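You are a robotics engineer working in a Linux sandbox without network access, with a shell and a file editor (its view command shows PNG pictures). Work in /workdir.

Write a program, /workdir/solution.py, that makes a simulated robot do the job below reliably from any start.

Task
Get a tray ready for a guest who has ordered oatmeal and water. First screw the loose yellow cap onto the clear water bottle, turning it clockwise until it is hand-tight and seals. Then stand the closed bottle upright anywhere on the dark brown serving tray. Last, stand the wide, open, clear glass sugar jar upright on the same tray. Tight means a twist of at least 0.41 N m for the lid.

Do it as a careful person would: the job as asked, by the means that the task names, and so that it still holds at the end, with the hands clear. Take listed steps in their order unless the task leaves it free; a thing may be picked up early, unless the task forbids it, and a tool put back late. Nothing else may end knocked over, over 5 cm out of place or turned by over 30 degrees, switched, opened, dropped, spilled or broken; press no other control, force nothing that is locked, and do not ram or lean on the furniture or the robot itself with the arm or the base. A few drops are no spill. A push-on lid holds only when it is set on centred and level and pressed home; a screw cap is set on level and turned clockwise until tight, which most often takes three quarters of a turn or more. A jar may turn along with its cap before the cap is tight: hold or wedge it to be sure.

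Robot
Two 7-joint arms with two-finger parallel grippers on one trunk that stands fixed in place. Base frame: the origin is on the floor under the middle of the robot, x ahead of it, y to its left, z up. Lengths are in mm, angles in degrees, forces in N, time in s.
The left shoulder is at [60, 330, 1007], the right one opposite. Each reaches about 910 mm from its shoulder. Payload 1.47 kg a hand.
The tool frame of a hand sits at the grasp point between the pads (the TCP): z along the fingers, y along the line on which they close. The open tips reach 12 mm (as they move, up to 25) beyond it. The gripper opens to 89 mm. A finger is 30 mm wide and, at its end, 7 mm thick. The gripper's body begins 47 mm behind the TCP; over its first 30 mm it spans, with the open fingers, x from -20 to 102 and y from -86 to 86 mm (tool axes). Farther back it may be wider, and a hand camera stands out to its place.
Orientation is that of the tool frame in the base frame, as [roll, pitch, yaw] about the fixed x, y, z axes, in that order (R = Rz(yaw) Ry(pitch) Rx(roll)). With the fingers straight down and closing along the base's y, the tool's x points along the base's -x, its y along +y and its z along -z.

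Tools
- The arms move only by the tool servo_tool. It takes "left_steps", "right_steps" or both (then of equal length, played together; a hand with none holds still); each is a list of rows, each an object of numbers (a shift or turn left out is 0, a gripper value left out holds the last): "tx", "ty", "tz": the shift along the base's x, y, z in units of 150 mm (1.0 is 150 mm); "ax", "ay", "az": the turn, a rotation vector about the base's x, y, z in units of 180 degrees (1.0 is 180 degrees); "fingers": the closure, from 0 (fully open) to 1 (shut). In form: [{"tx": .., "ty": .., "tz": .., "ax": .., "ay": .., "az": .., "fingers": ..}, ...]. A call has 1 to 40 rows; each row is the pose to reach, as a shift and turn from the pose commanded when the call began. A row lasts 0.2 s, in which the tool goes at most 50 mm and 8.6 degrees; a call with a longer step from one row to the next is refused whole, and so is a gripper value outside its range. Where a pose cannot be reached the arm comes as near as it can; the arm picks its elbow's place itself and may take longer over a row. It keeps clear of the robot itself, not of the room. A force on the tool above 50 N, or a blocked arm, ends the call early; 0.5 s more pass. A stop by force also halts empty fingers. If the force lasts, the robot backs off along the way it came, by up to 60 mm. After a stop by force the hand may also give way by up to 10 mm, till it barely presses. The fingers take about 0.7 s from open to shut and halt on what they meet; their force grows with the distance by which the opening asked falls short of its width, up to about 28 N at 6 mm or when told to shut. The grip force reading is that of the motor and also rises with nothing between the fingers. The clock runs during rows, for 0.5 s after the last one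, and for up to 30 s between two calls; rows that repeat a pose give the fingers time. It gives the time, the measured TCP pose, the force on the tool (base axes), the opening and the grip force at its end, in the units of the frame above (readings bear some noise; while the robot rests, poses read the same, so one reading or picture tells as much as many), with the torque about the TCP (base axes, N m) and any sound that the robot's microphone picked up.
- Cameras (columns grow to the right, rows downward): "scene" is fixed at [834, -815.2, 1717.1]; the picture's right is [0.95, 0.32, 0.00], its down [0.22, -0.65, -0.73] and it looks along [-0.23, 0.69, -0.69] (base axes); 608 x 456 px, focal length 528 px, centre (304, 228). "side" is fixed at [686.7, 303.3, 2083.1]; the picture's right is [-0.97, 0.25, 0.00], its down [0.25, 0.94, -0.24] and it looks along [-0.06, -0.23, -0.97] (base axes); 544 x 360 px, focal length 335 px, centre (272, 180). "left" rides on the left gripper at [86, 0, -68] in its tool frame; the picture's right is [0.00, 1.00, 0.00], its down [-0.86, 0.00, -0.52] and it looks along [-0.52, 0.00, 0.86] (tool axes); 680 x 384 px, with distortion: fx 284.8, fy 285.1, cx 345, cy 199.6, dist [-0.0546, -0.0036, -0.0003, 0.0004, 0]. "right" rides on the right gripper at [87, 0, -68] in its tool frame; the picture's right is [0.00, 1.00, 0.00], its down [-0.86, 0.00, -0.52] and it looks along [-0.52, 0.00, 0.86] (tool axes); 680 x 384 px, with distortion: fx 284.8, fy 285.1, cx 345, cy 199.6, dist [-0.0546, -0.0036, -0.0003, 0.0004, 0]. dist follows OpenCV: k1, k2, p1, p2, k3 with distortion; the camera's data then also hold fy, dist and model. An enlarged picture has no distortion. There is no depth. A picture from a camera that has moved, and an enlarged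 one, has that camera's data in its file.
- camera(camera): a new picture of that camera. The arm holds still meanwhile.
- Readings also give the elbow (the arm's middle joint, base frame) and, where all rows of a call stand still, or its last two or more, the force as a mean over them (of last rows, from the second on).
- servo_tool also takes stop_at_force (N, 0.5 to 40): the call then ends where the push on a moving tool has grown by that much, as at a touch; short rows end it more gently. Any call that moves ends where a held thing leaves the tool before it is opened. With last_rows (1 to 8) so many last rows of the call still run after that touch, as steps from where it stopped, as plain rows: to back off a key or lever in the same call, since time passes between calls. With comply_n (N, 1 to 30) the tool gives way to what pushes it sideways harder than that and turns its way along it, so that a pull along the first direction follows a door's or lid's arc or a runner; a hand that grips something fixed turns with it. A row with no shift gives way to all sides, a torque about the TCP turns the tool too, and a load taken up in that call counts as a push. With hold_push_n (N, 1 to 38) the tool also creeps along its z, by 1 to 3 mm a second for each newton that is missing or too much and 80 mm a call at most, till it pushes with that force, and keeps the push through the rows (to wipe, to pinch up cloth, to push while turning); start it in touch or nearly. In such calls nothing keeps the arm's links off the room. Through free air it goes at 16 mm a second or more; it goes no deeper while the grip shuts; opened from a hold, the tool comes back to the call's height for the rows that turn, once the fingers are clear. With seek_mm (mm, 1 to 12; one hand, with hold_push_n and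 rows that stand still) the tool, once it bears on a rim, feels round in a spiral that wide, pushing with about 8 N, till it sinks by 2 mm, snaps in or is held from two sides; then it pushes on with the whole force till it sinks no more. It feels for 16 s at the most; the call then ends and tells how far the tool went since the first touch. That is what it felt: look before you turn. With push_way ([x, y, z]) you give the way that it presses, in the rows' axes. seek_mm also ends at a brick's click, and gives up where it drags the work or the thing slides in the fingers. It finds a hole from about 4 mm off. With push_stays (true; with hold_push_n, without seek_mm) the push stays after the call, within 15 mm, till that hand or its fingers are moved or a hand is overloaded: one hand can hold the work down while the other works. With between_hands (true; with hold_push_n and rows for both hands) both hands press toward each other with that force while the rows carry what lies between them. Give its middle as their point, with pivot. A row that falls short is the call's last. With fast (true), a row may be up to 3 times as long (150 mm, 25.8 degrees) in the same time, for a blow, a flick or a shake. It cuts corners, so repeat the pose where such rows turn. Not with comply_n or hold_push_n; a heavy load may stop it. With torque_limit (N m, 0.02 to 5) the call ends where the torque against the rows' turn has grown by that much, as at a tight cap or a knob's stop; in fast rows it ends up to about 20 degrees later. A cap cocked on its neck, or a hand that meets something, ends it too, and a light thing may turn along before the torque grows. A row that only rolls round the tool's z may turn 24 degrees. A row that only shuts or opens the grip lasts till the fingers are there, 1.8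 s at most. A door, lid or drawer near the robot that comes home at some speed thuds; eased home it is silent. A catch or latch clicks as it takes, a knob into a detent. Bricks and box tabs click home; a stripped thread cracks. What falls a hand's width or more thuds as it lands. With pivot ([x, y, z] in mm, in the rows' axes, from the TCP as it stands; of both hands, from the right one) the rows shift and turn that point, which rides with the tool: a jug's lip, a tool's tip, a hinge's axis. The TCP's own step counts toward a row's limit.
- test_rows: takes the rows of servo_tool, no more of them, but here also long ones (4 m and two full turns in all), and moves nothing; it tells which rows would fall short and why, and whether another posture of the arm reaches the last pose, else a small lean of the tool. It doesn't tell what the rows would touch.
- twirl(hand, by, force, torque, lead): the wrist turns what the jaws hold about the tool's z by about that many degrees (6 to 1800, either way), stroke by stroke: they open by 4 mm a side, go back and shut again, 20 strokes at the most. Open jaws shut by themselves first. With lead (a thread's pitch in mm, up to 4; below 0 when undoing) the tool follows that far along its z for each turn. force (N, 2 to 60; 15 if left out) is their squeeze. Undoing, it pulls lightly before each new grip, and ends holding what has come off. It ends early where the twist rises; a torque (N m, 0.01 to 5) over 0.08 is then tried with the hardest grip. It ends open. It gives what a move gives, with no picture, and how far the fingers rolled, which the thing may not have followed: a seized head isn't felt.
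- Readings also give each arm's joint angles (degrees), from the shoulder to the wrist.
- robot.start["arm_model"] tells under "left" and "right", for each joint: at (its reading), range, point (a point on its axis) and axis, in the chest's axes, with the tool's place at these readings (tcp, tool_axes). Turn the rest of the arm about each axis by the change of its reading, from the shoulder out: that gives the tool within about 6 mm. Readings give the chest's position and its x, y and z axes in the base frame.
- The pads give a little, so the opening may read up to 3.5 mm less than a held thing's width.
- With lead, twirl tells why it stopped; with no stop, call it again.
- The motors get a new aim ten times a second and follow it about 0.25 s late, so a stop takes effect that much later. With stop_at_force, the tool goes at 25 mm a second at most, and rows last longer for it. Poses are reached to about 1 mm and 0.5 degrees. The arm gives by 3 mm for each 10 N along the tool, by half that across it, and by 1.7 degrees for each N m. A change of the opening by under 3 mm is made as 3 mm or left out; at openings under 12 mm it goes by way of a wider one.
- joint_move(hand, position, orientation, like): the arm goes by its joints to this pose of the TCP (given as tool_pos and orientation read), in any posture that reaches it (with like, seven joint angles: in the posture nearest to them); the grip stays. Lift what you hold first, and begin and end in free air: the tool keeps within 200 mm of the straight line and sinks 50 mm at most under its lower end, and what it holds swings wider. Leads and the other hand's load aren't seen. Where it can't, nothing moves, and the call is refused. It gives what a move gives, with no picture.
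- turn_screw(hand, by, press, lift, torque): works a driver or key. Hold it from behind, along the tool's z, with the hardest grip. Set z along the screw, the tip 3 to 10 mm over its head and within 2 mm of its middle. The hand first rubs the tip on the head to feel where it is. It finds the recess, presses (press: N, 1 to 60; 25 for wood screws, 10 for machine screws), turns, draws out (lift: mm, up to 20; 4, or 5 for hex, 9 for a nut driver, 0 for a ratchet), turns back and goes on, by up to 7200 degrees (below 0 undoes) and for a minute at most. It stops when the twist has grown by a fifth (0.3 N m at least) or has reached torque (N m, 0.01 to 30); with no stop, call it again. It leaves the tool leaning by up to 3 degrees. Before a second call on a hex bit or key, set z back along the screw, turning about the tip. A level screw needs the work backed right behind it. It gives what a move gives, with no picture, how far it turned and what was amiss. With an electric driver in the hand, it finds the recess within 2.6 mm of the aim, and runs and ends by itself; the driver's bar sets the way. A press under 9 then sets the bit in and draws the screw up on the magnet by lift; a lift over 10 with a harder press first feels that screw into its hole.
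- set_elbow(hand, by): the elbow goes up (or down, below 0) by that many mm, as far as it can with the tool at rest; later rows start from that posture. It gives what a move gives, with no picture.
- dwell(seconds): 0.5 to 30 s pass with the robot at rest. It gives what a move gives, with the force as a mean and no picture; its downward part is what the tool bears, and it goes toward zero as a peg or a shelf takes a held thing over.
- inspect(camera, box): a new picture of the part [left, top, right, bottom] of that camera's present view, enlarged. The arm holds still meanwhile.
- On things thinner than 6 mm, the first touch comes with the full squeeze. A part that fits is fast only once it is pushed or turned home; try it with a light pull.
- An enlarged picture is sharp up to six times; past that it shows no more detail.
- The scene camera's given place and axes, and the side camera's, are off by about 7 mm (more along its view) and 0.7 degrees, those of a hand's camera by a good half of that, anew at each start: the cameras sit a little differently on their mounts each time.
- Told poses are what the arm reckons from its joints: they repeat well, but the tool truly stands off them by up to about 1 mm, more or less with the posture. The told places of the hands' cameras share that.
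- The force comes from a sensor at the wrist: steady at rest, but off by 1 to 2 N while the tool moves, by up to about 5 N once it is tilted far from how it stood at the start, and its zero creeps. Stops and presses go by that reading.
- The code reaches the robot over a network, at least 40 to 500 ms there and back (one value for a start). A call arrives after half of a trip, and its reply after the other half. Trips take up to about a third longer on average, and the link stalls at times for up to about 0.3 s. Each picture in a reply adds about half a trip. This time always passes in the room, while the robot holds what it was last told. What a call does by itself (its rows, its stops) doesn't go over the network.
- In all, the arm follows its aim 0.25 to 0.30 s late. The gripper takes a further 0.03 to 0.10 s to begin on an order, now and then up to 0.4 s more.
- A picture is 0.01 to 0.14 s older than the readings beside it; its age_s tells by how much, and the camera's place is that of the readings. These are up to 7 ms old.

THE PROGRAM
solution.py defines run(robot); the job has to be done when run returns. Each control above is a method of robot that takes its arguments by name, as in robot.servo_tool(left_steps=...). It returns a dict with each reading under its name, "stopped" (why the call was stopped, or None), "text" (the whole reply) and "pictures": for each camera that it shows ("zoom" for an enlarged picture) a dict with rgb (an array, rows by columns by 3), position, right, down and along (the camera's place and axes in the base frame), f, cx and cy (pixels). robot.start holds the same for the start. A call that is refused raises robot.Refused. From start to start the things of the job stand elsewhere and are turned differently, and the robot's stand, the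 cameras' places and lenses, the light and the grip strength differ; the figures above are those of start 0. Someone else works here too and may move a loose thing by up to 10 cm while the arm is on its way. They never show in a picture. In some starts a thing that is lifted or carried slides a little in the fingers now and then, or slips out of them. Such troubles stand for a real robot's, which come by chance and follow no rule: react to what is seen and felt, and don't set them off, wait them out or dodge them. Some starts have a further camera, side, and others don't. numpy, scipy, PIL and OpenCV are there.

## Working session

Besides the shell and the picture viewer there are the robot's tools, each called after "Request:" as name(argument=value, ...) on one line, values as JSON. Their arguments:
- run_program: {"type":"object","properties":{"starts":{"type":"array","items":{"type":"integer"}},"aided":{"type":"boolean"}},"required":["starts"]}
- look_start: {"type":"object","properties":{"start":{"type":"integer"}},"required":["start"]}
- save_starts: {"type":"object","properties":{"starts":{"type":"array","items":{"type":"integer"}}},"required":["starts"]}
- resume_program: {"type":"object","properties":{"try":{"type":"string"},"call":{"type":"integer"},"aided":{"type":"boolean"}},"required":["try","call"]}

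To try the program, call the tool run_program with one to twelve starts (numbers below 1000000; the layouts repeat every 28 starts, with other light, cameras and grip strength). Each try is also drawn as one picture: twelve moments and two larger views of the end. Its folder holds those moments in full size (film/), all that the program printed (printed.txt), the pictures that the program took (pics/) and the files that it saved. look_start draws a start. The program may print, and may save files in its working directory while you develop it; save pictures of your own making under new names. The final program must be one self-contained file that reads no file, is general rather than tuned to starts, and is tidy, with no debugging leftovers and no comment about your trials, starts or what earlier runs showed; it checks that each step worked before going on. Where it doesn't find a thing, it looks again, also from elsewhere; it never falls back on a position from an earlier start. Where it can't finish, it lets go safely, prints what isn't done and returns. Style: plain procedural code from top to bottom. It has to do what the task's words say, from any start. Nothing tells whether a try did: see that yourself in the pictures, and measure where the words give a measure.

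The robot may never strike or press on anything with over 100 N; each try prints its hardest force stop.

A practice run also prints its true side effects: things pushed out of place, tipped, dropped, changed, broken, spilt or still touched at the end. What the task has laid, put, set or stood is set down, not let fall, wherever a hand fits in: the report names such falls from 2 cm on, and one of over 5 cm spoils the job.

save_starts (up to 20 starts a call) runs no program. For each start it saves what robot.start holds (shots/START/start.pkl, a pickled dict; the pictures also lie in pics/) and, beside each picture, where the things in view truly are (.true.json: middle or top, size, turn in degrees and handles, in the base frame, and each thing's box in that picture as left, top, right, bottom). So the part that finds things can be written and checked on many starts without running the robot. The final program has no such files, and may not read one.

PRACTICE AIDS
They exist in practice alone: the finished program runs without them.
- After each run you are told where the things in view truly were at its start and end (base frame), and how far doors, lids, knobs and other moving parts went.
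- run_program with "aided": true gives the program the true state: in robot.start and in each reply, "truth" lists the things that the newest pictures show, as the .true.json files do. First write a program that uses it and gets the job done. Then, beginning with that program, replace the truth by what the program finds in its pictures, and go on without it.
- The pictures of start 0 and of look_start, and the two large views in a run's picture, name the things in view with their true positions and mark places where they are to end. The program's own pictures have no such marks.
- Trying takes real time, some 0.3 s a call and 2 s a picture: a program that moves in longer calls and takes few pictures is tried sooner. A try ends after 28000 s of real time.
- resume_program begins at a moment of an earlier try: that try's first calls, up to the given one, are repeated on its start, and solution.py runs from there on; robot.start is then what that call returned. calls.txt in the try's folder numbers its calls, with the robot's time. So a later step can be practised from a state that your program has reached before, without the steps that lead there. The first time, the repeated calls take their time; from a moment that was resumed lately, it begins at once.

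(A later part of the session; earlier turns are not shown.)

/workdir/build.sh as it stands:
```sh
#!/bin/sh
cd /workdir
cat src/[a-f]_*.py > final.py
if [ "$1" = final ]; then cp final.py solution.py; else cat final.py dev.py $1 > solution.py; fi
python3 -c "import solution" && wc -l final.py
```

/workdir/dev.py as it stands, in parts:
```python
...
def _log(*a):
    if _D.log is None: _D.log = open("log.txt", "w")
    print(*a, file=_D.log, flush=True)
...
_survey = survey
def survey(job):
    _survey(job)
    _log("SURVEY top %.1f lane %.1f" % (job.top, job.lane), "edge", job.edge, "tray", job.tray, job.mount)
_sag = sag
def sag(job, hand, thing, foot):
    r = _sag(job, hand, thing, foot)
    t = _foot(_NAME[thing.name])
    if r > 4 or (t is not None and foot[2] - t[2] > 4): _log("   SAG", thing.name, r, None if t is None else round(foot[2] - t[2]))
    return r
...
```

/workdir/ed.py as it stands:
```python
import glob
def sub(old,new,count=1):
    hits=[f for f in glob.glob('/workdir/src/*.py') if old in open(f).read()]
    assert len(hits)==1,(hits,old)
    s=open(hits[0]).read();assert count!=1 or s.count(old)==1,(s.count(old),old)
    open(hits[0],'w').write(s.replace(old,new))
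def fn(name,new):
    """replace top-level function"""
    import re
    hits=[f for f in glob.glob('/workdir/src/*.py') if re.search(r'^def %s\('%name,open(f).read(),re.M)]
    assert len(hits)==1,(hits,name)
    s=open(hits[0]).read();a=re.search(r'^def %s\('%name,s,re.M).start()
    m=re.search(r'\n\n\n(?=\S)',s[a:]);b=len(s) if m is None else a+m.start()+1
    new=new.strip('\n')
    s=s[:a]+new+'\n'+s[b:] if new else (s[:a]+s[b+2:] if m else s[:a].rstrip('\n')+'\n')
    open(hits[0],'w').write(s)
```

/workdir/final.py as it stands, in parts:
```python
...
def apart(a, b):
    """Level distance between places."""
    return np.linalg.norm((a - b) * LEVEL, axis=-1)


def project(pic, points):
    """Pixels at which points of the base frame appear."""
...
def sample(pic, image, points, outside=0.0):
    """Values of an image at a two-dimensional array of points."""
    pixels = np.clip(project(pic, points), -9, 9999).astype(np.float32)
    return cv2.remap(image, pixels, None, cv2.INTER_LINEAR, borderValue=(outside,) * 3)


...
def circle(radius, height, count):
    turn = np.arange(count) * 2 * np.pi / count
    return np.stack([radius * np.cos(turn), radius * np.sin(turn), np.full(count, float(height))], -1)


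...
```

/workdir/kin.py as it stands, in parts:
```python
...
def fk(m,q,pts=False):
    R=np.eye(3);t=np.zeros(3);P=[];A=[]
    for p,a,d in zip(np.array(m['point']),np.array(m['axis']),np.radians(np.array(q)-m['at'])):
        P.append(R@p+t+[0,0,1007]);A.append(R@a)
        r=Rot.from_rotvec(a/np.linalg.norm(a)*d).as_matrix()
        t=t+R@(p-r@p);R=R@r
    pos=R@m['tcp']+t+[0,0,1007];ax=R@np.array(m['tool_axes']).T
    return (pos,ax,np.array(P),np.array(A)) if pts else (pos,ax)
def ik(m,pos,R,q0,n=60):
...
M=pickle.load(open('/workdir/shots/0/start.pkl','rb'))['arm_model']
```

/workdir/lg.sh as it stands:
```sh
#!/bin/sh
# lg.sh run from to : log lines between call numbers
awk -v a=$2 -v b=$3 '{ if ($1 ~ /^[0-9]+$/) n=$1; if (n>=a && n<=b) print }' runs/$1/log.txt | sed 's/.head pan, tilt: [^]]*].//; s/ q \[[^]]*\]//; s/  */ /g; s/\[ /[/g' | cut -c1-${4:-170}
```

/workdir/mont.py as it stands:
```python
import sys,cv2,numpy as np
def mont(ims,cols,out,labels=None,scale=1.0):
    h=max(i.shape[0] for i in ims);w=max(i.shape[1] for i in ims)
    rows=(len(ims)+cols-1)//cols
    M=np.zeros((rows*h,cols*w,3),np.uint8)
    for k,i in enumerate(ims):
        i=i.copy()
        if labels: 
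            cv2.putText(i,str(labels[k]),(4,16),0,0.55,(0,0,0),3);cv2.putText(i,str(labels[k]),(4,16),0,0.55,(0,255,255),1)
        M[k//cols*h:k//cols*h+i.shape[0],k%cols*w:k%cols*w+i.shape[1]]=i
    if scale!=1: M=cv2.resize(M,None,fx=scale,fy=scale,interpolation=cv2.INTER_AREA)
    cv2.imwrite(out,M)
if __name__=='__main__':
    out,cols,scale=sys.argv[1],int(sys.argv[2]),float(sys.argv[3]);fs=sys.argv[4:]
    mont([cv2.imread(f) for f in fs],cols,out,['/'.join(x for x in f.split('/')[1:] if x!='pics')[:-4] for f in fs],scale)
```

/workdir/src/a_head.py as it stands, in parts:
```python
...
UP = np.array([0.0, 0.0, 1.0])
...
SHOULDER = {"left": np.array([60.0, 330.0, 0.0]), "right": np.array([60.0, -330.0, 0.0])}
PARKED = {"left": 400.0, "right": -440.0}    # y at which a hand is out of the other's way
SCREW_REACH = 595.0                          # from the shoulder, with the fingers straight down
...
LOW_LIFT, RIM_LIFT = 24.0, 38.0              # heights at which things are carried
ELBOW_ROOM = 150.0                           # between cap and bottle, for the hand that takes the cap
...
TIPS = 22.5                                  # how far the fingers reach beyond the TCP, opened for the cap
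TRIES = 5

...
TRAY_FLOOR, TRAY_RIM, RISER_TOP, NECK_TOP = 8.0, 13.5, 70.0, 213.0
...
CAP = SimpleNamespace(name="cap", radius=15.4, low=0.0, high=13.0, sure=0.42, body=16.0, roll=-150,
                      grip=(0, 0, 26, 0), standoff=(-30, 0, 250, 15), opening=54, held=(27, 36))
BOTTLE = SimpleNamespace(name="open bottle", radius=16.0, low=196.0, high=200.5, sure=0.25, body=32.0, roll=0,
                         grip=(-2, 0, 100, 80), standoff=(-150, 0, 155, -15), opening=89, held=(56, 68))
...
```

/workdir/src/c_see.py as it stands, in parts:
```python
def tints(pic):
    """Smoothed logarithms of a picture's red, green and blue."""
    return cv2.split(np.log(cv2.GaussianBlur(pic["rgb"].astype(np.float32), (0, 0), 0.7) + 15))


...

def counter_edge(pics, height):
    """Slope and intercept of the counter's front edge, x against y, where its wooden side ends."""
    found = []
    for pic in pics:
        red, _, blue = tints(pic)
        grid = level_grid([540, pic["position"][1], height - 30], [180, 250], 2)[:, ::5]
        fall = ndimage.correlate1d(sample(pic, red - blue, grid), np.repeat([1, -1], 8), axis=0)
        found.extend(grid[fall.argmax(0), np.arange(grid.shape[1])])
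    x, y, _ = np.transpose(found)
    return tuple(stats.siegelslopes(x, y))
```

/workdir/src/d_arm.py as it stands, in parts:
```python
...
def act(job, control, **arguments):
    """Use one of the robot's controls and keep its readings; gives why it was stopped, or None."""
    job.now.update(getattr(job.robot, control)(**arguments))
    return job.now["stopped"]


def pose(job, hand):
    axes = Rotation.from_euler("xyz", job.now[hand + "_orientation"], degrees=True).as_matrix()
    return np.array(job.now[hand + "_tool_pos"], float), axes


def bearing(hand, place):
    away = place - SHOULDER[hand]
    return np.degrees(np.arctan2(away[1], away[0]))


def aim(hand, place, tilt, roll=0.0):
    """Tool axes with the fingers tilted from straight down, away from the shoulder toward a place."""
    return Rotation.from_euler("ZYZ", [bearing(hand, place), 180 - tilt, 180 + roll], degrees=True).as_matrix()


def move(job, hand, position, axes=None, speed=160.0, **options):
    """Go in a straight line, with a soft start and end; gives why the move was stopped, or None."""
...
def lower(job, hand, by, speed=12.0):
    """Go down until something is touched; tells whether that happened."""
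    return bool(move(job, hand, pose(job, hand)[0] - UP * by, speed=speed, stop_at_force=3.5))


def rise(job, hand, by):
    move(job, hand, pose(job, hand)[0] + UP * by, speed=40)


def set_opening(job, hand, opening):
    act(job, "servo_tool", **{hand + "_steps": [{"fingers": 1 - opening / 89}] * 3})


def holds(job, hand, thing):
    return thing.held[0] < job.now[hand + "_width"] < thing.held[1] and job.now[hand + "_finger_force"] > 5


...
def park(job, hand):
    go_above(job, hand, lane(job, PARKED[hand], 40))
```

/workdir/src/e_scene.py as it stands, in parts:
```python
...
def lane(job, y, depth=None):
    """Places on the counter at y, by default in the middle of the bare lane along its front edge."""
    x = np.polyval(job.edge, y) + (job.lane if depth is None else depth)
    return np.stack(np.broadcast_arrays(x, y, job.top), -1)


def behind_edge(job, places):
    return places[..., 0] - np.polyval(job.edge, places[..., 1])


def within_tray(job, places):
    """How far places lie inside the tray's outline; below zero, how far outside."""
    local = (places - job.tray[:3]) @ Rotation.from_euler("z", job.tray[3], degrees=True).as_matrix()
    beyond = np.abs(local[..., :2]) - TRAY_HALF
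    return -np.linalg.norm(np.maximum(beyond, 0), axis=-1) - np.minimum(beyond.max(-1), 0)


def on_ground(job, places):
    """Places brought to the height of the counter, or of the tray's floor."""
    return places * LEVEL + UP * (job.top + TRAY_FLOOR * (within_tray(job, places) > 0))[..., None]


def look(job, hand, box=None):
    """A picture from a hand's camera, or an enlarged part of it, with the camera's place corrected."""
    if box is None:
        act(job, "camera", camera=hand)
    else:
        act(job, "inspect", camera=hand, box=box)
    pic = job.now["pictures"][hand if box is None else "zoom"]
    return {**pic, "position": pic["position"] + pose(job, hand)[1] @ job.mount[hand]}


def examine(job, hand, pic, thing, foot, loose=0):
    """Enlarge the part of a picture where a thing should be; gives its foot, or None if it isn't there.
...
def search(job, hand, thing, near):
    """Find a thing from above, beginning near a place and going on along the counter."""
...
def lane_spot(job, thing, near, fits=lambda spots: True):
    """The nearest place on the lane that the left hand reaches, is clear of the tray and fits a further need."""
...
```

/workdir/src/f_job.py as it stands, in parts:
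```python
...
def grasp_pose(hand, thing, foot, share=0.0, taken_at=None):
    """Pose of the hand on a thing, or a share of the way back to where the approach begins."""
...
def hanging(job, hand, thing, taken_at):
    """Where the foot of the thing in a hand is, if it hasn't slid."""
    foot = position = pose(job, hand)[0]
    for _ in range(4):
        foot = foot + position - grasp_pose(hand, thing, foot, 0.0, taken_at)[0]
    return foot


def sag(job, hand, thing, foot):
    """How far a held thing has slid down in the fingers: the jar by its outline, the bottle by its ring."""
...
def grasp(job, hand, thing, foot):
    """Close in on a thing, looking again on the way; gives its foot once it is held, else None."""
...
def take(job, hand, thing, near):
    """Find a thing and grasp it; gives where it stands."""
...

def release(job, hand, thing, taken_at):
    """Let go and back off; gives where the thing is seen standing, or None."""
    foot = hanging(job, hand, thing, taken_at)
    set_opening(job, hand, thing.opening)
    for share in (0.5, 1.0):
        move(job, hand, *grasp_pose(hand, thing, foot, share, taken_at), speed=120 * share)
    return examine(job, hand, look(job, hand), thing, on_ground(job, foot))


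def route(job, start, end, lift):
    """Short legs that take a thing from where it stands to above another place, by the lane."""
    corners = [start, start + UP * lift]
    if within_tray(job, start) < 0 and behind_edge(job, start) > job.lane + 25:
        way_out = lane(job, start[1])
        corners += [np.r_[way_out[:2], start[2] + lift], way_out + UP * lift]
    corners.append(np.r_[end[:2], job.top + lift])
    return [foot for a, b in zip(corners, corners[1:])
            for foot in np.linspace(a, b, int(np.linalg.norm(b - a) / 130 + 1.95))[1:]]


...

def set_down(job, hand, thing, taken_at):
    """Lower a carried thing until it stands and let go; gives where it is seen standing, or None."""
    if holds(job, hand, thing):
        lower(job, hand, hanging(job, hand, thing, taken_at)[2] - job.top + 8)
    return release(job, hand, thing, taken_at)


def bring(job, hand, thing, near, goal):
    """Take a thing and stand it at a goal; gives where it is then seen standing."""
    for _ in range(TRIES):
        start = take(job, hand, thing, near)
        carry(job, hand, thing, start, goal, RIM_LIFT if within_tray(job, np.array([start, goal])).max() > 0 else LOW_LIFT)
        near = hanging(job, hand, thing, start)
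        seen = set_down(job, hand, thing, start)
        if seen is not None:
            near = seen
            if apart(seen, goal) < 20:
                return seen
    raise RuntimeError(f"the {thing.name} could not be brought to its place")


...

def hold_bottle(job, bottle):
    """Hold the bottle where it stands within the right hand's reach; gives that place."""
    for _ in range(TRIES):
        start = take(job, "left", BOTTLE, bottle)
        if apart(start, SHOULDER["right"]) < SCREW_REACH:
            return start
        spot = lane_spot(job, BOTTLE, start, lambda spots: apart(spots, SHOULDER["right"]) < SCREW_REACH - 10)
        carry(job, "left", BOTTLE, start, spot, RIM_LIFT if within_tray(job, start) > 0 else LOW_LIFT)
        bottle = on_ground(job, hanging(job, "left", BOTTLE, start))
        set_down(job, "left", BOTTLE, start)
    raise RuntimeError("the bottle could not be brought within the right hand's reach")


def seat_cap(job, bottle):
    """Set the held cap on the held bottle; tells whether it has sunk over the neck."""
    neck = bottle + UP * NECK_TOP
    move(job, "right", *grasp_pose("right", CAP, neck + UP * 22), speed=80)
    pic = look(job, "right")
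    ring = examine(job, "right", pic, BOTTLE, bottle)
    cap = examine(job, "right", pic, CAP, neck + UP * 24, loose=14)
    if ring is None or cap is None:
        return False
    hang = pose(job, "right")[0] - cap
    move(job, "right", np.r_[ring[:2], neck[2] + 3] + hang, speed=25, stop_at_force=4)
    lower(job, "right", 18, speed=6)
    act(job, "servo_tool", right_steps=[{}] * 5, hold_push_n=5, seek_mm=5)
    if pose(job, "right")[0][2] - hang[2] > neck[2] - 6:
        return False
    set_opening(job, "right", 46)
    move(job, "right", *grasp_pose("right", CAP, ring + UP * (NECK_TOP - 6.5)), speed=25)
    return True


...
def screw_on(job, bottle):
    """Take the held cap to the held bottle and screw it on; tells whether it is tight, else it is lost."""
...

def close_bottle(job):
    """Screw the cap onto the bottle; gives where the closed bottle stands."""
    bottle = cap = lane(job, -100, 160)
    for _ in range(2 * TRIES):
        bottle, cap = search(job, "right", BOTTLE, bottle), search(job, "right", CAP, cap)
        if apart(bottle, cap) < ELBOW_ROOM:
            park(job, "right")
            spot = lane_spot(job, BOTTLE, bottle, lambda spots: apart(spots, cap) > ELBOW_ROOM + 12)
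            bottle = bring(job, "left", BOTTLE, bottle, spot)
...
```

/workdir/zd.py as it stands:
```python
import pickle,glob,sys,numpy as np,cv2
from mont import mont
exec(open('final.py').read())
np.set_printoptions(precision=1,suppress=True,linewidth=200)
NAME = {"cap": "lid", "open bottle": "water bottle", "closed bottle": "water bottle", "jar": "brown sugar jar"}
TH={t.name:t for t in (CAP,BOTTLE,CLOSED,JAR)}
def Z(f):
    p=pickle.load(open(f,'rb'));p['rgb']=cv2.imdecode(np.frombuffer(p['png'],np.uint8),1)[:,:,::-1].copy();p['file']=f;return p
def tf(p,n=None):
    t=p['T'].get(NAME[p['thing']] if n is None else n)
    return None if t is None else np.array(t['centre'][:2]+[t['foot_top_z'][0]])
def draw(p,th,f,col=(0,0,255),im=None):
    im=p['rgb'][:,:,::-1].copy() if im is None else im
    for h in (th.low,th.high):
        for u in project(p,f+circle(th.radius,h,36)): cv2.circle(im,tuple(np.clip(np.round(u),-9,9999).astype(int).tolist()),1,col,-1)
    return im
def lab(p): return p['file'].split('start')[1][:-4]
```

```bash
cd /workdir && python3 - <<'E'
from ed import *
sub('''def counter_edge(''','''def hollow_up(pic, cap):
    """Whether the cap lies open side up: then its top is dark within a light rim."""
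    rim, inside = sample(pic, tints(pic)[0], [cap + circle(radius, CAP.high, 24) for radius in (14, 10.5)])
    return np.median(rim - inside) > 0.18


def counter_edge(''')
sub('''    return {**pic, "position": pic["position"] + pose(job, hand)[1] @ job.mount[hand]}''',
'''    job.pic = {**pic, "position": pic["position"] + pose(job, hand)[1] @ job.mount[hand]}
    return job.pic''')
sub('TRIES = 5','TRIES = 8')
fn('release','''
def release(job, hand, thing, taken_at):
    """Let go and back off; gives the place under the hand, where the thing should now stand."""
    foot = hanging(job, hand, thing, taken_at)
    set_opening(job, hand, thing.opening)
    for share in (0.5, 1.0):
        move(job, hand, *grasp_pose(hand, thing, foot, share, taken_at), speed=120 * share)
    return on_ground(job, foot) + UP * RISER_TOP * over_riser(job, foot, taken_at)


def over_riser(job, foot, taken_at):
    return taken_at[2] > job.top + RISER_TOP / 2 and behind_edge(job, foot) > job.lane + 15


def can_stand(job, thing, foot, taken_at):
    """Whether a carried thing hangs over level ground, rather than the tray's rim or the riser's edge."""
    over_rim = -thing.body - 5 < within_tray(job, foot) < thing.body + 15
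    return apart(foot, taken_at) < 10 or not (over_rim or over_riser(job, foot, taken_at))
''')
sub('''    corners = [start, start + UP * lift]
''','''    if max(within_tray(job, start), within_tray(job, end)) > 0:
        lift = max(lift, RIM_LIFT)
    corners = [start, start + UP * lift]
''')
fn('carry','''
def carry(job, hand, thing, start, end, lift=LOW_LIFT):
    """Carry a held thing to above a place, raising it by as much as it slides; tells whether it arrived.

    The way ends where the thing is felt to slip or to touch something, unless it can't stand there."""
    legs, slid = route(job, start, end, lift), 0.0
    rise(job, hand, 4)
    while legs and slid < 60:
        position, axes = grasp_pose(hand, thing, legs[0] + UP * slid, 0.0, start)
        stopped = move(job, hand, position, axes, speed=25, stop_at_force=2.5)
        foot = hanging(job, hand, thing, start)
        if not holds(job, hand, thing) or (stopped and can_stand(job, thing, foot, start)):
            return False
        more = 0 if thing is CAP or over_riser(job, foot, start) else sag(job, hand, thing, foot) - slid
        if stopped:
            more = max(more, 12)
        else:
            legs.pop(0)
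        if more > 6:
            rise(job, hand, more)
            slid += more
    return not legs
''')
fn('set_down','''
def set_down(job, hand, thing, taken_at):
    """Lower a carried thing until it stands and let go; gives where it should now be."""
    if holds(job, hand, thing):
        lower(job, hand, hanging(job, hand, thing, taken_at)[2] - job.top + 8)
    return release(job, hand, thing, taken_at)
''')
fn('bring','''
def bring(job, hand, thing, near, goal):
    """Take a thing and stand it at a goal; gives where it is then seen standing."""
    for _ in range(TRIES):
        start = take(job, hand, thing, near)
        carry(job, hand, thing, start, goal)
        near = set_down(job, hand, thing, start)
        seen = examine(job, hand, look(job, hand), thing, near)
        if seen is not None and apart(seen, goal) < 20:
            return seen
    raise RuntimeError(f"the {thing.name} could not be brought to its place")
''')
fn('hold_bottle','''
def turn_over(job, foot):
    """Turn the cap over on the counter, by two quarter turns in the corner of the fingertips."""
    leaning, swung = (aim("right", foot, 0, -90) @ Rotation.from_euler("y", tilt, degrees=True).as_matrix()
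                      for tilt in (62, -28))
    for height, in_hand in ((CAP.high / 2, [-12, 0, 20.5]), (CAP.radius, [-2, 0, 21])):
        set_opening(job, "right", 42)
        rise(job, "right", 6)
        position = foot + UP * height - leaning @ in_hand
        move(job, "right", position + UP * 12, leaning, speed=80)
        move(job, "right", position, leaning, speed=12, stop_at_force=3.5)
        set_opening(job, "right", 0)
        rise(job, "right", 14)
        move(job, "right", foot + UP * 28 - swung @ in_hand, swung, speed=80)
        if not holds(job, "right", CAP):
            break
        lower(job, "right", 25, speed=6)
    set_opening(job, "right", CAP.opening)
    rise(job, "right", 60)


def hold_bottle(job, bottle):
    """Hold the bottle where it stands within the right hand's reach; gives that place."""
    for _ in range(TRIES):
        start = take(job, "left", BOTTLE, bottle)
        if apart(start, SHOULDER["right"]) < SCREW_REACH:
            return start
        spot = lane_spot(job, BOTTLE, start, lambda spots: apart(spots, SHOULDER["right"]) < SCREW_REACH - 10)
        carry(job, "left", BOTTLE, start, spot)
        bottle = set_down(job, "left", BOTTLE, start)
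    raise RuntimeError("the bottle could not be brought within the right hand's reach")
''')
sub('''    act(job, "servo_tool", right_steps=[{}] * 5, hold_push_n=5, seek_mm=5)
''','''    if pose(job, "right")[0][2] - hang[2] > neck[2] - 7.5:
        act(job, "servo_tool", right_steps=[{}] * 5, hold_push_n=5, seek_mm=5)
''')
fn('close_bottle','''
def fetch_cap(job, cap, bottle):
    """Take the cap just seen out of the left hand's way; tells whether it is held, closed side up."""
    upside_down = hollow_up(job.pic, cap)
    start = grasp(job, "right", CAP, cap)
    if start is None:
        return False
    job.top += start[2] - cap[2]
    aside = lane(job, min(PARKED["right"], bottle[1] - 240))
    if not carry(job, "right", CAP, start, aside, LOW_LIFT if bottle[1] > start[1] else NECK_TOP + 40):
        set_down(job, "right", CAP, start)
        return False
    if upside_down:
        move(job, "right", aside + UP * 45, aim("right", aside, 0, -90), speed=80)
        lower(job, "right", 30, speed=6)
        turn_over(job, aside)
    return not upside_down


def close_bottle(job):
    """Screw the cap onto the bottle; gives where the closed bottle stands."""
    bottle = cap = lane(job, -100, 160)
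    for _ in range(2 * TRIES):
        bottle, cap = search(job, "right", BOTTLE, bottle), search(job, "right", CAP, cap)
        if apart(bottle, cap) < ELBOW_ROOM:
            park(job, "right")
            spot = lane_spot(job, BOTTLE, bottle, lambda spots: apart(spots, cap) > ELBOW_ROOM + 12)
            bottle = bring(job, "left", BOTTLE, bottle, spot)
            park(job, "left")
        elif fetch_cap(job, cap, bottle):
            bottle = hold_bottle(job, bottle)
            tight = screw_on(job, bottle)
            cap = pose(job, "right")[0]
            set_opening(job, "right", CAP.opening)
            rise(job, "right", 40)
            park(job, "right")
            release(job, "left", BOTTLE, bottle)
            if tight:
                return bottle
            park(job, "left")
        else:
            cap = pose(job, "right")[0]
    raise RuntimeError("the cap could not be brought to the bottle")
''')
E
./build.sh; cat > t2.py <<'E'
from zd import *
import kin
for x,y in ((520,-440),(650,-440),(520,-560),(660,-560)):
    foot=np.array([x,y,865.]);q=[bearing('right',foot),0,0,100,0,80,-90]
    for tilt in (0,30,62,30,0,-28):
        A=aim("right",foot,0,-90)@Rotation.from_euler("y",tilt,degrees=True).as_matrix()
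        q,e=kin.ik(kin.M['right'],foot+UP*30,A,q);P=kin.fk(kin.M['right'],q,True)[2]
        if tilt in(62,-28): print(x,y,tilt,'z',A[:,2].round(2),'x',A[:,0].round(2),q.round(),'%.0f'%e,'wrist',P[5].round(),'elbow',P[3].round())
E
python3 t2.py
```

```text
714 final.py
520 -440 62 z [ 0.2  0.9 -0.5] x [0.1 0.5 0.9] [ -35.   25.   -3.  111.   55.   86. -141.] 0 wrist [ 429. -614. 1063.] elbow [ 197. -429. 1252.]
520 -440 -28 z [-0.1 -0.5 -0.9] x [ 0.2  0.9 -0.5] [ -1.  10.  -1. 120. -32.  61. -60.] 0 wrist [ 475. -344. 1131.] elbow [ 161. -333. 1287.]
650 -440 62 z [ 0.2  0.9 -0.5] x [0.1 0.5 0.9] [ -41.   46.   16.   79.   46.   84. -124.] 0 wrist [ 552. -623. 1049.] elbow [ 255. -482. 1173.]
650 -440 -28 z [-0.1 -0.5 -0.9] x [ 0.2  0.9 -0.5] [  6.  33.  -9.  87. -25.  67. -70.] 0 wrist [ 597. -335. 1125.] elbow [ 261. -316. 1226.]
520 -560 62 z [ 0.4  0.8 -0.5] x [0.2 0.4 0.9] [ -53.   31.    4.  102.   53.   85. -136.] 0 wrist [ 387. -708. 1059.] elbow [ 181. -482. 1232.]
520 -560 -28 z [-0.2 -0.4 -0.9] x [ 0.4  0.8 -0.5] [-12.  17.  -4. 110. -30.  62. -63.] 0 wrist [ 498. -453. 1129.] elbow [ 190. -362. 1273.]
660 -560 62 z [ 0.3  0.8 -0.5] x [0.2 0.4 0.9] [ -51.   57.   20.   63.   42.   86. -118.] 0 wrist [ 525. -724. 1042.] elbow [ 245. -529. 1128.]
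660 -560 -28 z [-0.2 -0.4 -0.9] x [ 0.3  0.8 -0.5] [ -4.  42. -11.  73. -21.  71. -74.] 0 wrist [ 627. -443. 1123.] elbow [ 293. -358. 1191.]
```

```bash
cd /workdir && python3 - <<'E'
from ed import *
sub('''    """Turn the cap over on the counter, by two quarter turns in the corner of the fingertips."""
    leaning, swung = (aim("right", foot, 0, -90) @ Rotation.from_euler("y", tilt, degrees=True).as_matrix()
                      for tilt in (62, -28))
''','''    """Put the held cap down and turn it over, by two quarter turns in the corner of the fingertips."""
    plumb, leaning, swung = (aim("right", SHOULDER["left"], tilt) for tilt in (0, 62, -28))
    move(job, "right", pose(job, "right")[0], plumb, speed=80)
    lower(job, "right", pose(job, "right")[0][2] - job.top - 10)
''')
sub('''        move(job, "right", aside + UP * 45, aim("right", aside, 0, -90), speed=80)
        lower(job, "right", 30, speed=6)
''','')
s=open('dev.py').read()
s=s.replace('''    _survey(job)
''','''    if job.now["clock"] > 1:
        job.now["pictures"] = {h: job.robot.camera(camera=h)["pictures"][h] for h in SHOULDER}
    _survey(job)
''')
open('dev.py','w').write(s)
E
./build.sh; sed -n 103,105p runs/015_start0/calls.txt
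```

```text
713 final.py
103 153.2 s joint_move
104 154.8 s joint_move
105 157.4 s joint_move
```

Request:
resume_program(try="015_start0", call=104, aided=true)

```text
start 0: the program ran to its end; ended at 619 s after 221 calls; force stops 0; side effects: none; picture: runs/016_start0/film.png
truly, at the start (base frame, mm): water bottle middle [677.0, -16.0, 971.0], turned -176.0 degrees; serving tray middle [692.0, 259.0, 874.0], turned 87.0 degrees; brown sugar jar middle [736.0, -426.0, 990.0], turned -146.0 degrees; lid middle [556.0, -116.0, 871.0], turned 179.0 degrees; foam bowl middle [749.0, -200.0, 1041.0], turned -6.0 degrees; foam bowl middle [749.0, -200.0, 1034.0], turned -6.0 degrees; foam bowl middle [749.0, -200.0, 1028.0], turned -6.0 degrees; foam bowl middle [749.0, -200.0, 1021.0], turned -6.0 degrees; foam bowl middle [749.0, -200.0, 1015.0], turned -6.0 degrees; foam bowl middle [749.0, -200.0, 1008.0], turned -6.0 degrees
truly, at the end (base frame, mm): water bottle middle [563.0, -34.0, 971.0], turned -174.0 degrees; serving tray middle [692.0, 259.0, 874.0], turned 87.0 degrees; brown sugar jar middle [742.0, -430.0, 990.0], turned -145.0 degrees; lid middle [563.0, -40.0, 1084.0], turned -61.0 degrees; foam bowl middle [748.0, -203.0, 1041.0], turned -5.0 degrees; foam bowl middle [748.0, -203.0, 1034.0], turned -5.0 degrees; foam bowl middle [748.0, -203.0, 1028.0], turned -5.0 degrees; foam bowl middle [748.0, -203.0, 1021.0], turned -5.0 degrees; foam bowl middle [748.0, -203.0, 1015.0], turned -5.0 degrees; foam bowl middle [748.0, -203.0, 1008.0], turned -5.0 degrees; foam bowl middle [748.0, -203.0, 1002.0], turned -5.0 degrees; foam bowl middle [748.0, -203.0, 996.0], turned -5.0 degrees; foam bowl middle [748.0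, -203.0, 989.0], turned -5.0 degrees; foam bowl middle [748.0, -203.0, 983.0], turned -5.0 degrees; foam bowl middle [748.0, -203.0, 976.0], turned -5.0 degrees; foam bowl middle [748.0, -203.0, 970.0], turned -5.0 degrees
truly, parts that move: fruit rings knob turns from 0 (shut) to 360 (open) degrees: 0 at the start, 0 to 0 on the way, 0 at the end; berry flakes knob turns from 0 (shut) to 360 (open) degrees: 0 at the start, 0 to 0 on the way, 0 at the end
Not done: screw the cap onto the bottle, stand the bottle on the tray, stand the jar on the tray. Reason: the cap does not take the thread.
```

```bash
cd /workdir && ./lg.sh 016_start0 0 400 170 | grep -B3 -A50 -m1 "turn_over" | sed 's/close_bottle\///; s/fetch_cap\///; s/turn_over\///; s/ Mz [^ ]*//; s/stopped in row//'
```

```text
 TRUE lid [577. -436. 888. 179.] yaw -48.0
37 t206 carry/move R [581.3 -439.9 913.8] F [-0.3 0.4 0.1] w 31.2 27.6 
 TRUE lid [581. -435. 889. 179.] yaw -96.0
38 t210 move R [580.7 -440. 914.9] F [-0.1 0.3 -0.1] w 31.2 27.9 
 TRUE lid [581. -435. 867. 179.] yaw -96.0
39 t213 lower/move R [581.1 -440.2 893.4] F [-0.7 0.4 0.1] w 31.2 28.2 [' 12 (right hand): TOUCH']
 TRUE lid [587. -435. 866. 174.] yaw -96.0
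40 t215 set_opening R [581.2 -440.3 893.7] F [-0.7 0. 0.4] w 42.5 0.0 
 TRUE lid [586. -435. 865. 180.] yaw -96.0
41 t216 rise/move R [581.1 -439.8 899.6] F [0. 0.4 0. ] w 42.5 0.0 
 TRUE brown sugar jar [738. -429. 935. 0.] yaw -145.0
42 t221 move R [584.8 -448. 916.4] F [-0.2 7.1 19.5] w 42.5 0.0 
43 t222 move R [586.3 -448.7 916.1] F [1.9 0.3 1.9] w 42.5 0.0 [' 4 (right hand): TOUCH']
44 t224 set_opening R [585.5 -448.7 915. ] F [2.4 0. -0.3] w 0.0 22.8 
45 t225 rise/move R [585.4 -448.8 929.7] F [2.8 0.1 -0.1] w 0.0 22.4 
46 t231 move R [581.8 -419.5 906. ] F [-2.3 -0.2 0.9] w 0.0 22.8 
 TRUE lid [590. -435. 865. 180.] yaw -94.0
47 t233 set_opening R [581.8 -419.3 905.5] F [-2. -0.1 -0.9] w 53.5 0.1 
48 t236 rise/move R [581.2 -419.6 965.7] F [-2.2 0. -1.2] w 53.5 0.1 
49 t238 search/go_above R [581.7 -419.5 1230. ] F [-1.1 0.1 -1.5] w 53.5 0.0 
50 t240 search/go_above R [504.8 -35.4 1230.6] F [0.6 0.1 -0.7] w 53.5 0.2 
52 SEE search right open bottle ok q 0.52 [559.9 -36.5 865. ] exp [0. 0.3 0. ] err [-3.1 -2.5 0. ]
53 t243 search/go_above R [500.2 -418.9 1229.5] F [-1.3 -0.1 -1.3] w 53.5 0.1 
55 SEE search right cap ok q 0.74 [588.7 -433.8 865. ] exp [-1.3 -0.2 0. ] err [-1.3 1.2 0. ]
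56 t246 grasp/set_opening R [500.2 -419. 1229.6] F [-1.2 0. -1.3] w 53.5 0.0 
57 t251 grasp/move R [559.1 -428.8 1141. ] F [-0.6 0.1 -0.5] w 53.5 0.0 
59 SEE grasp right cap ok q 0.72 [592.5 -436.4 865. ] exp [3.7 -2.5 0. ] err [2.5 -1.4 0. ]
60 t254 grasp/move R [575. -432.8 1041.8] F [-0.3 0.2 -0.4] w 53.5 0.1 
62 SEE grasp right cap ok q 0.71 [593.1 -437. 865. ] exp [0.7 -0.7 0. ] err [3.1 -2. 0. ]
63 t257 grasp/move R [583.9 -435.1 965.3] F [-0.3 -0.1 -0.1] w 53.5 0.0 
65 SEE grasp right cap ok q 0.70 [594. -438. 865.] exp [0.9 -1. 0. ] err [4. -3. 0.]
66 t261 grasp/move R [594. -438.5 894.8] F [-0.2 0.1 0. ] w 53.5 0.1 
67 t264 grasp/lower/move R [594.5 -438.2 887.4] F [-0.3 0.1 0.6] w 53.5 0.0 [' 11 (right hand): TOUCH']
68 t265 grasp/move R [594. -438. 890.9] F [-0.2 0.4 -0.2] w 53.5 0.1 
69 t267 grasp/set_opening R [593.9 -438.1 891. ] F [-0.1 0.3 -0.2] w 31.2 28.0 
 TRUE lid [590. -435. 869. 180.] yaw -94.0
70 t268 carry/rise/move R [593.9 -438.3 895. ] F [-0.3 0.2 -0.2] w 31.2 27.4 
 TRUE lid [590. -435. 888. 179.] yaw -94.0
71 t270 carry/move R [593.7 -437.5 914.8] F [-0.1 0.4 -0.1] w 31.2 28.4 
 TRUE lid [578. -437. 888. 179.] yaw -95.0
72 t272 carry/move R [581.8 -440.1 914.4] F [0. -0.1 -0.1] w 31.2 28.1 
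 TRUE lid [582. -435. 888. 179.] yaw -143.0
73 t276 move R [581.9 -440.1 914.4] F [-0.1 0.3 -0.1] w 31.2 28.1 
 TRUE lid [582. -436. 865. 179.] yaw -143.0
74 t279 lower/move R [581.8 -440.5 891.1] F [-0.3 0.1 0.6] w 31.2 27.6 [' 14 (right hand): TOUCH']
 TRUE lid [576. -435. 865. 177.] yaw -142.0
75 t280 set_opening R [581.9 -439.8 891.1] F [-0.1 0.3 0.1] w 42.0 0.1 
 TRUE lid [577. -435. 865. 180.] yaw -141.0
76 t282 rise/move R [581.7 -439.7 897. ] F [-0.1 0.2 0.2] w 42.0 0.0 
 TRUE brown sugar jar [741. -430. 935. 0.] yaw -145.0
77 t286 move R [583.8 -446.6 914.4] F [-3.9 9.4 18.3] w 41.2 0.1 
78 t288 move R [584.5 -446.4 914.1] F [2.8 0.5 0.2] w 42.0 0.0 [' 4 (right hand): TOUCH']
79 t289 set_opening R [584.1 -447.2 913.4] F [2.7 0.2 -0.3] w 0.0 22.6 
80 t291 rise/move R [584.1 -446.7 927.6] F [2.7 0. -0.2] w 0.0 22.7 
```

```bash
cd /workdir && ls runs/016_start0/film; grep -E "turn_over/move" runs/016_start0/log.txt | head -2 | cut -c1-220; grep SURVEY runs/016_start0/log.txt | sed 's/.*{//'; cat > probe.py <<'E'

def run(robot):
    from PIL import Image
    print({k:robot.start[k] for k in ("right_force","right_moment","right_orientation","right_elbow")})
    p=robot.camera(camera="scene")["pictures"]["scene"]
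    c=project(p,np.array(robot.start["right_tool_pos"])+[0,-90,50]).astype(int)
    print(c)
    Image.fromarray(p["rgb"]).save("a.png")
    p=robot.camera(camera="side")["pictures"]["side"]
    c=project(p,np.array(robot.start["right_tool_pos"])+[0,-90,50]).astype(int).tolist()
    Image.fromarray(robot.inspect(camera="side",box=[c[0]-90,max(c[1]-60,0),c[0]+90,c[1]+60])["pictures"]["zoom"]["rgb"]).save("b.png")
E
./build.sh probe.py; sed -n 146,149p runs/016_start0/calls.txt; head -2 runs/016_start0/calls.txt
```

```text
00_0s.png
01_25s.png
02_60s.png
03_83s.png
04_106s.png
05_135s.png
06_188s.png
07_238s.png
08_297s.png
09_371s.png
10_538s.png
11_619s.png
38 t210 fetch_cap/turn_over/move R [ 580.7 -440.   914.9] F [-0.1  0.3 -0.1] Mz 0.0 w 31.2 27.9 q [  16   17  -30  107   10   59 -109] 
42 t221 fetch_cap/turn_over/move R [ 584.8 -448.   916.4] F [-0.2  7.1 19.5] Mz 0.72 w 42.5 0.0 q [ -23   41  -15   81   55  103 -141] 
'left': array([ 3.6, -2.6, -2.5]), 'right': array([  3.4,   5.2, -12.9])}
713 final.py
146 214.8 s servo_tool
147 216.1 s servo_tool
148 220.7 s servo_tool
149 222.1 s servo_tool
1 3.5 s joint_move
2 3.7 s camera
```

Request:
resume_program(try="016_start0", call=148)

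```text
start 0: the program ran to its end; ended at 222 s after 3 calls; force stops 0; side effects: bowl riser is still touched; picture: runs/017_start0/film.png
truly, at the start (base frame, mm): water bottle middle [677.0, -16.0, 971.0], turned -176.0 degrees; serving tray middle [692.0, 259.0, 874.0], turned 87.0 degrees; brown sugar jar middle [736.0, -426.0, 990.0], turned -146.0 degrees; lid middle [556.0, -116.0, 871.0], turned 179.0 degrees; foam bowl middle [749.0, -200.0, 1041.0], turned -6.0 degrees; foam bowl middle [749.0, -200.0, 1034.0], turned -6.0 degrees; foam bowl middle [749.0, -200.0, 1028.0], turned -6.0 degrees; foam bowl middle [749.0, -200.0, 1021.0], turned -6.0 degrees; foam bowl middle [749.0, -200.0, 1015.0], turned -6.0 degrees; foam bowl middle [749.0, -200.0, 1008.0], turned -6.0 degrees
truly, at the end (base frame, mm): water bottle middle [563.0, -34.0, 971.0], turned -174.0 degrees; serving tray middle [692.0, 259.0, 874.0], turned 87.0 degrees; brown sugar jar middle [738.0, -430.0, 990.0], turned -145.0 degrees; lid middle [578.0, -432.0, 871.0], turned -94.0 degrees; bowl riser middle [746.0, -303.0, 900.0], turned -90.0 degrees; foam bowl middle [746.0, -203.0, 957.0], turned -5.0 degrees; foam bowl middle [746.0, -203.0, 964.0], turned -5.0 degrees; foam bowl middle [746.0, -203.0, 970.0], turned -5.0 degrees; foam bowl middle [746.0, -203.0, 976.0], turned -5.0 degrees; foam bowl middle [746.0, -203.0, 983.0], turned -5.0 degrees; foam bowl middle [746.0, -203.0, 989.0], turned -5.0 degrees; foam bowl middle [746.0, -203.0, 996.0], turned -5.0 degrees; foam bowl middle [746.0, -203.0, 1002.0], turned -5.0 degrees; foam bowl middle [746.0, -203.0, 1008.0], turned -5.0 degrees; foam bowl middle [746.0, -203.0, 1015.0], turned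 -5.0 degrees; foam bowl middle [746.0, -203.0, 1021.0], turned -5.0 degrees
truly, parts that move: fruit rings knob turns from 0 (shut) to 360 (open) degrees: 0 at the start, 0 to 0 on the way, 0 at the end; berry flakes knob turns from 0 (shut) to 360 (open) degrees: 0 at the start, 0 to 0 on the way, 0 at the end
{'right_force': [-1.1, 6.3, 19.5], 'right_moment': [-0.87, -1.11, 0.61], 'right_orientation': [172.8, -60.7, 97.5], 'right_elbow': [267.0, -434.0, 1194.0]}
[200 444]
```

```bash
cd /workdir && d=$(ls -d runs/017*); python3 mont.py m1.png 3 0.9 $d/a.png $d/b.png $(ls $d/film/* | tail -1)
```

```text
(no output)
```

View /workdir/m1.png

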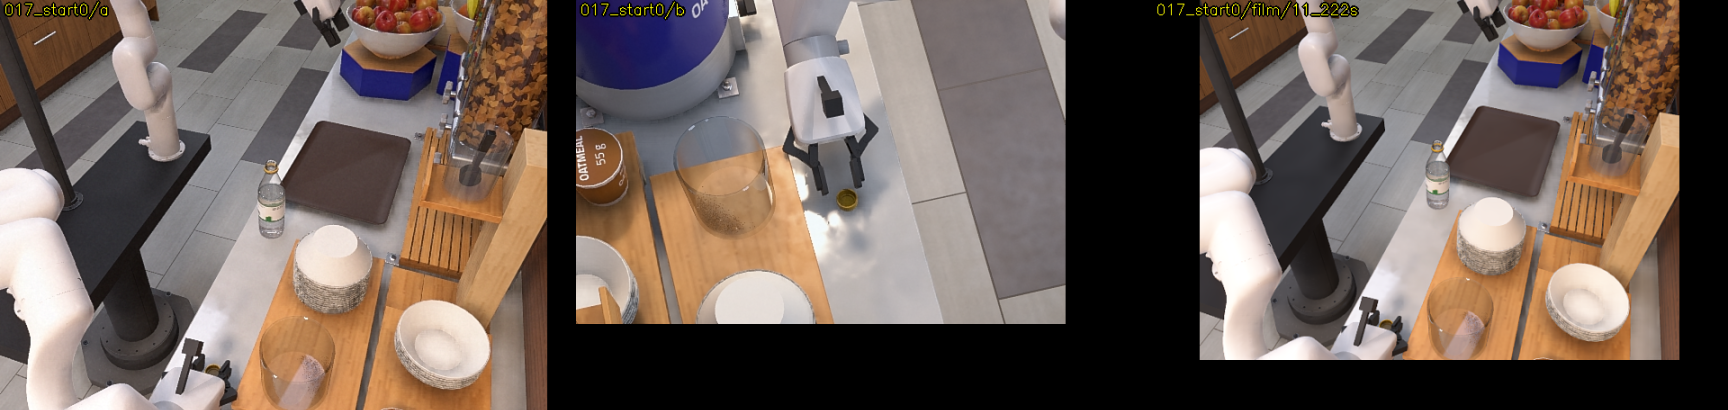

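```bash
cd /workdir && grep -h SURVEY runs/01[456]_*/log.txt | sed 's/tray.*//; s/np.float64//g; s/\(\.[0-9][0-9][0-9]\)[0-9]*/\1/g' | paste - -
```

```text
SURVEY top 865.8 lane 78.3 edge ((0.014), (485.312)) 	SURVEY top 859.1 lane 80.1 edge ((0.02), (488.494)) 
SURVEY top 872.1 lane 77.8 edge ((0.043), (462.493)) 	SURVEY top 873.7 lane 75.1 edge ((-0.096), (522.802)) 
SURVEY top 854.6 lane 78.4 edge ((-0.106), (464.818)) 	SURVEY top 858.7 lane 84.0 edge ((-0.026), (508.399)) 
SURVEY top 869.5 lane 78.7 edge ((-0.064), (569.698)) 	SURVEY top 874.5 lane 80.6 edge ((0.117), (481.550)) 
SURVEY top 868.3 lane 80.0 edge ((0.080), (519.380)) 	SURVEY top 854.7 lane 79.4 edge ((-0.021), (514.379)) 
SURVEY top 866.1 lane 78.4 edge ((0.015), (485.189)) 	SURVEY top 858.4 lane 80.1 edge ((0.019), (488.894)) 
SURVEY top 854.5 lane 78.6 edge ((-0.106), (464.894)) 	SURVEY top 858.7 lane 84.0 edge ((-0.026), (508.399)) 
SURVEY top 869.8 lane 78.5 edge ((-0.064), (569.530)) 	SURVEY top 874.6 lane 80.6 edge ((0.117), (481.475)) 
SURVEY top 865.3 lane 51.9 edge ((0.015), (536.443)) 	
```

```bash
cd /workdir && cat > mkres.py <<'E'
import sys,re
l=[l for l in open('runs/%s/log.txt'%sys.argv[1]) if l.startswith('SURVEY')][0]
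v=[float(x) for x in re.findall(r'-?\d+\.\d*',l.replace('np.float64',''))]
open('res.py','w').write('''

def survey(job):
    v = %r
    job.top, job.lane, job.edge, job.tray = v[0], v[1], tuple(v[2:4]), np.array(v[4:8])
    job.mount = {"left": np.array(v[8:11]), "right": np.array(v[11:14])}
    _log(%r)
'''%(v,l.strip()))
E
python3 mkres.py 015_start0; python3 - <<'E'
from ed import *
sub('move(job, "right", position + UP * 12, leaning, speed=80)','move(job, "right", position + UP * 12, leaning, speed=80, stop_at_force=8)')
sub('swung, speed=80)','swung, speed=80, stop_at_force=8)')
sub('aside = lane(job, min(PARKED["right"], bottle[1] - 240))','aside = lane(job, min(PARKED["right"], bottle[1] - 240), job.lane - 8)')
s=open('dev.py').read()
s=s.replace('''    if job.now["clock"] > 1:
        job.now["pictures"] = {h: job.robot.camera(camera=h)["pictures"][h] for h in SHOULDER}
''','')
open('dev.py','w').write(s)
E
./build.sh res.py
```

```text
713 final.py
```

Request:
resume_program(try="015_start0", call=104, aided=true)

```text
start 0: the program ran to its end; ended at 624 s after 262 calls; force stops 0; side effects: none; picture: runs/018_start0/film.png
truly, at the start (base frame, mm): water bottle middle [677.0, -16.0, 971.0], turned -176.0 degrees; serving tray middle [692.0, 259.0, 874.0], turned 87.0 degrees; brown sugar jar middle [736.0, -426.0, 990.0], turned -146.0 degrees; lid middle [556.0, -116.0, 871.0], turned 179.0 degrees; foam bowl middle [749.0, -200.0, 1041.0], turned -6.0 degrees; foam bowl middle [749.0, -200.0, 1034.0], turned -6.0 degrees; foam bowl middle [749.0, -200.0, 1028.0], turned -6.0 degrees; foam bowl middle [749.0, -200.0, 1021.0], turned -6.0 degrees; foam bowl middle [749.0, -200.0, 1015.0], turned -6.0 degrees; foam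 bowl middle [749.0, -200.0, 1008.0], turned -6.0 degrees
truly, at the end (base frame, mm): water bottle middle [708.0, 352.0, 979.0], turned -134.0 degrees; serving tray middle [692.0, 259.0, 874.0], turned 87.0 degrees; brown sugar jar middle [699.0, 193.0, 928.0], turned -96.0 degrees; lid middle [708.0, 352.0, 1083.0], turned -96.0 degrees; foam bowl middle [749.0, -200.0, 1041.0], turned -6.0 degrees; fruit rings knob middle [914.0, 394.0, 1080.0], turned to 0.0 degrees (shut 0.0, open 360.0); foam bowl middle [749.0, -200.0, 1034.0], turned -6.0 degrees; foam bowl middle [749.0, -200.0, 1028.0], turned -6.0 degrees; berry flakes knob middle [911.0, 229.0, 1080.0], turned to 0.0 degrees (shut 0.0, open 360.0); foam bowl middle [749.0, -200.0, 1021.0], turned -6.0 degrees; foam bowl middle [749.0, -200.0, 1015.0], turned -6.0 degrees; foam bowl middle [749.0, -200.0, 1008.0], turned -6.0 degrees; foam bowl middle [749.0, -200.0, 1002.0], turned -6.0 degrees; apple middle [697.0, 696.0, 1123.0], turned -148.0 degrees; foam bowl middle [749.0, -200.0, 996.0], turned -6.0 degrees; foam bowl middle [749.0, -200.0, 989.0], turned -6.0 degrees
truly, parts that move: fruit rings knob turns from 0 (shut) to 360 (open) degrees: 0 at the start, 0 to 0 on the way, 0 at the end; oatmeal kettle dial turns from 0 (shut) to 140 (open) degrees: 70 at the start, 70 to 70 on the way, 70 at the end; berry flakes knob turns from 0 (shut) to 360 (open) degrees: 0 at the start, 0 to 0 on the way, 0 at the end; raisin flakes knob turns from 0 (shut) to 360 (open) degrees: 0 at the start, 0 to 0 on the way, 0 at the end; oatmeal kettle lid turns from 0 (shut) to 100 (open) degrees: -0 at the start, -0 to -0 on the way, -0 at the end
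```

```bash
cd /workdir && ./lg.sh 018_start0 0 400 150 | grep -B1 -A36 -m1 "turn_over" | sed 's/close_bottle\///; s/fetch_cap\///; s/turn_over\///; s/ Mz [^ ]*//; s/stopped in row//'
```

```text
51 t242 carry/move R [548.4 -440.5 914.2] F [-0.3 0.2 -0.1] w 31.2 27.5 
52 t246 move R [548.4 -440.4 914.2] F [-0.1 0. -0.3] w 31.2 27.0 
 TRUE lid [549. -441. 865. 179.] yaw -89.0
53 t249 lower/move R [549. -440.5 891. ] F [-0.3 0.6 0.2] w 31.2 28.1 [' 14 (right hand): TOUCH']
 TRUE lid [543. -441. 865. 177.] yaw -89.0
54 t251 set_opening R [549. -440.5 891. ] F [0. 0.4 0.1] w 42.0 0.0 
 TRUE lid [543. -440. 865. 180.] yaw -90.0
55 t252 rise/move R [549. -440.1 897.2] F [-0.2 0.3 -0.3] w 42.0 0.2 
56 t257 move R [548.6 -452.5 903.6] F [2.6 -0.3 -0.2] w 42.0 0.0 
57 t259 move R [548.2 -452.7 891.4] F [2.6 0. -0.1] w 42.0 0.1 
 TRUE lid [548. -439. 865. 180.] yaw -91.0
58 t260 set_opening R [548.2 -452.7 891.5] F [2.7 0.1 -0.1] w 31.5 27.9 
 TRUE lid [548. -439. 879. 180.] yaw -91.0
59 t262 rise/move R [548.3 -452.8 905.2] F [2.6 0. -0.4] w 31.5 28.2 
 TRUE lid [549. -439. 876. 90.] yaw 159.0
60 t268 move R [549.6 -419.5 905.8] F [-2.1 -0.1 -1. ] w 31.5 27.8 
 TRUE lid [549. -439. 865. 90.] yaw 171.0
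61 t271 lower/move R [549. -419.4 894.2] F [-2. 0. -0.5] w 31.5 28.2 [' 13 (right hand): TOUCH']
 TRUE lid [546. -439. 862. 90.] yaw 180.0
62 t273 set_opening R [549. -419.4 894.2] F [-2.1 0. -0.7] w 42.5 0.2 
63 t274 rise/move R [549. -419.3 899.9] F [-2. 0. -0.9] w 42.5 0.0 
64 t280 move R [548.7 -457.5 904.1] F [2.5 0.1 0. ] w 42.5 0.0 
65 t282 move R [548.6 -457.5 892. ] F [2.9 0.2 0.1] w 42.5 0.1 
 TRUE lid [548. -439. 865. 91.] yaw -164.0
66 t284 set_opening R [548.6 -457.5 892. ] F [3.1 0.2 0.2] w 31.2 28.0 
 TRUE lid [549. -440. 878. 91.] yaw -165.0
67 t285 rise/move R [548.6 -458.5 905.9] F [2.6 0.2 -0.3] w 31.2 27.4 
 TRUE lid [549. -439. 886. 1.] yaw 91.0
68 t292 move R [548.9 -427.9 910.4] F [-2.2 -0.2 -0.8] w 31.2 28.4 
 TRUE lid [549. -438. 870. 1.] yaw 92.0
69 t296 lower/move R [548.9 -427.7 894.1] F [-2.2 0.1 -0.7] w 31.2 27.8 [' 17 (right hand): TOUCH']
 TRUE lid [548. -439. 865. 0.] yaw 91.0
70 t297 set_opening R [548.9 -427.7 894.1] F [-2.2 0.1 -0.8] w 54.5 0.1 
71 t300 rise/move R [549. -428. 954.2] F [-2.1 0.1 -0.8] w 54.5 0.0 
72 t302 search/go_above R [548.4 -428.2 1230.6] F [-1.2 0.1 -1.4] w 54.5 0.2 
73 t304 search/go_above R [474.8 -34.2 1230.3] F [0.6 0.1 -0.6] w 54.5 0.1 
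75 SEE search right open bottle ok q 0.57 [564.2 -32.9 864.9] exp [-0.5 -0.1 0. ] err [1.2 1.1 -0.1]
76 t308 search/go_above R [459.9 -426.7 1230.2] F [-1.3 0.1 -1.4] w 54.5 0.1 
```

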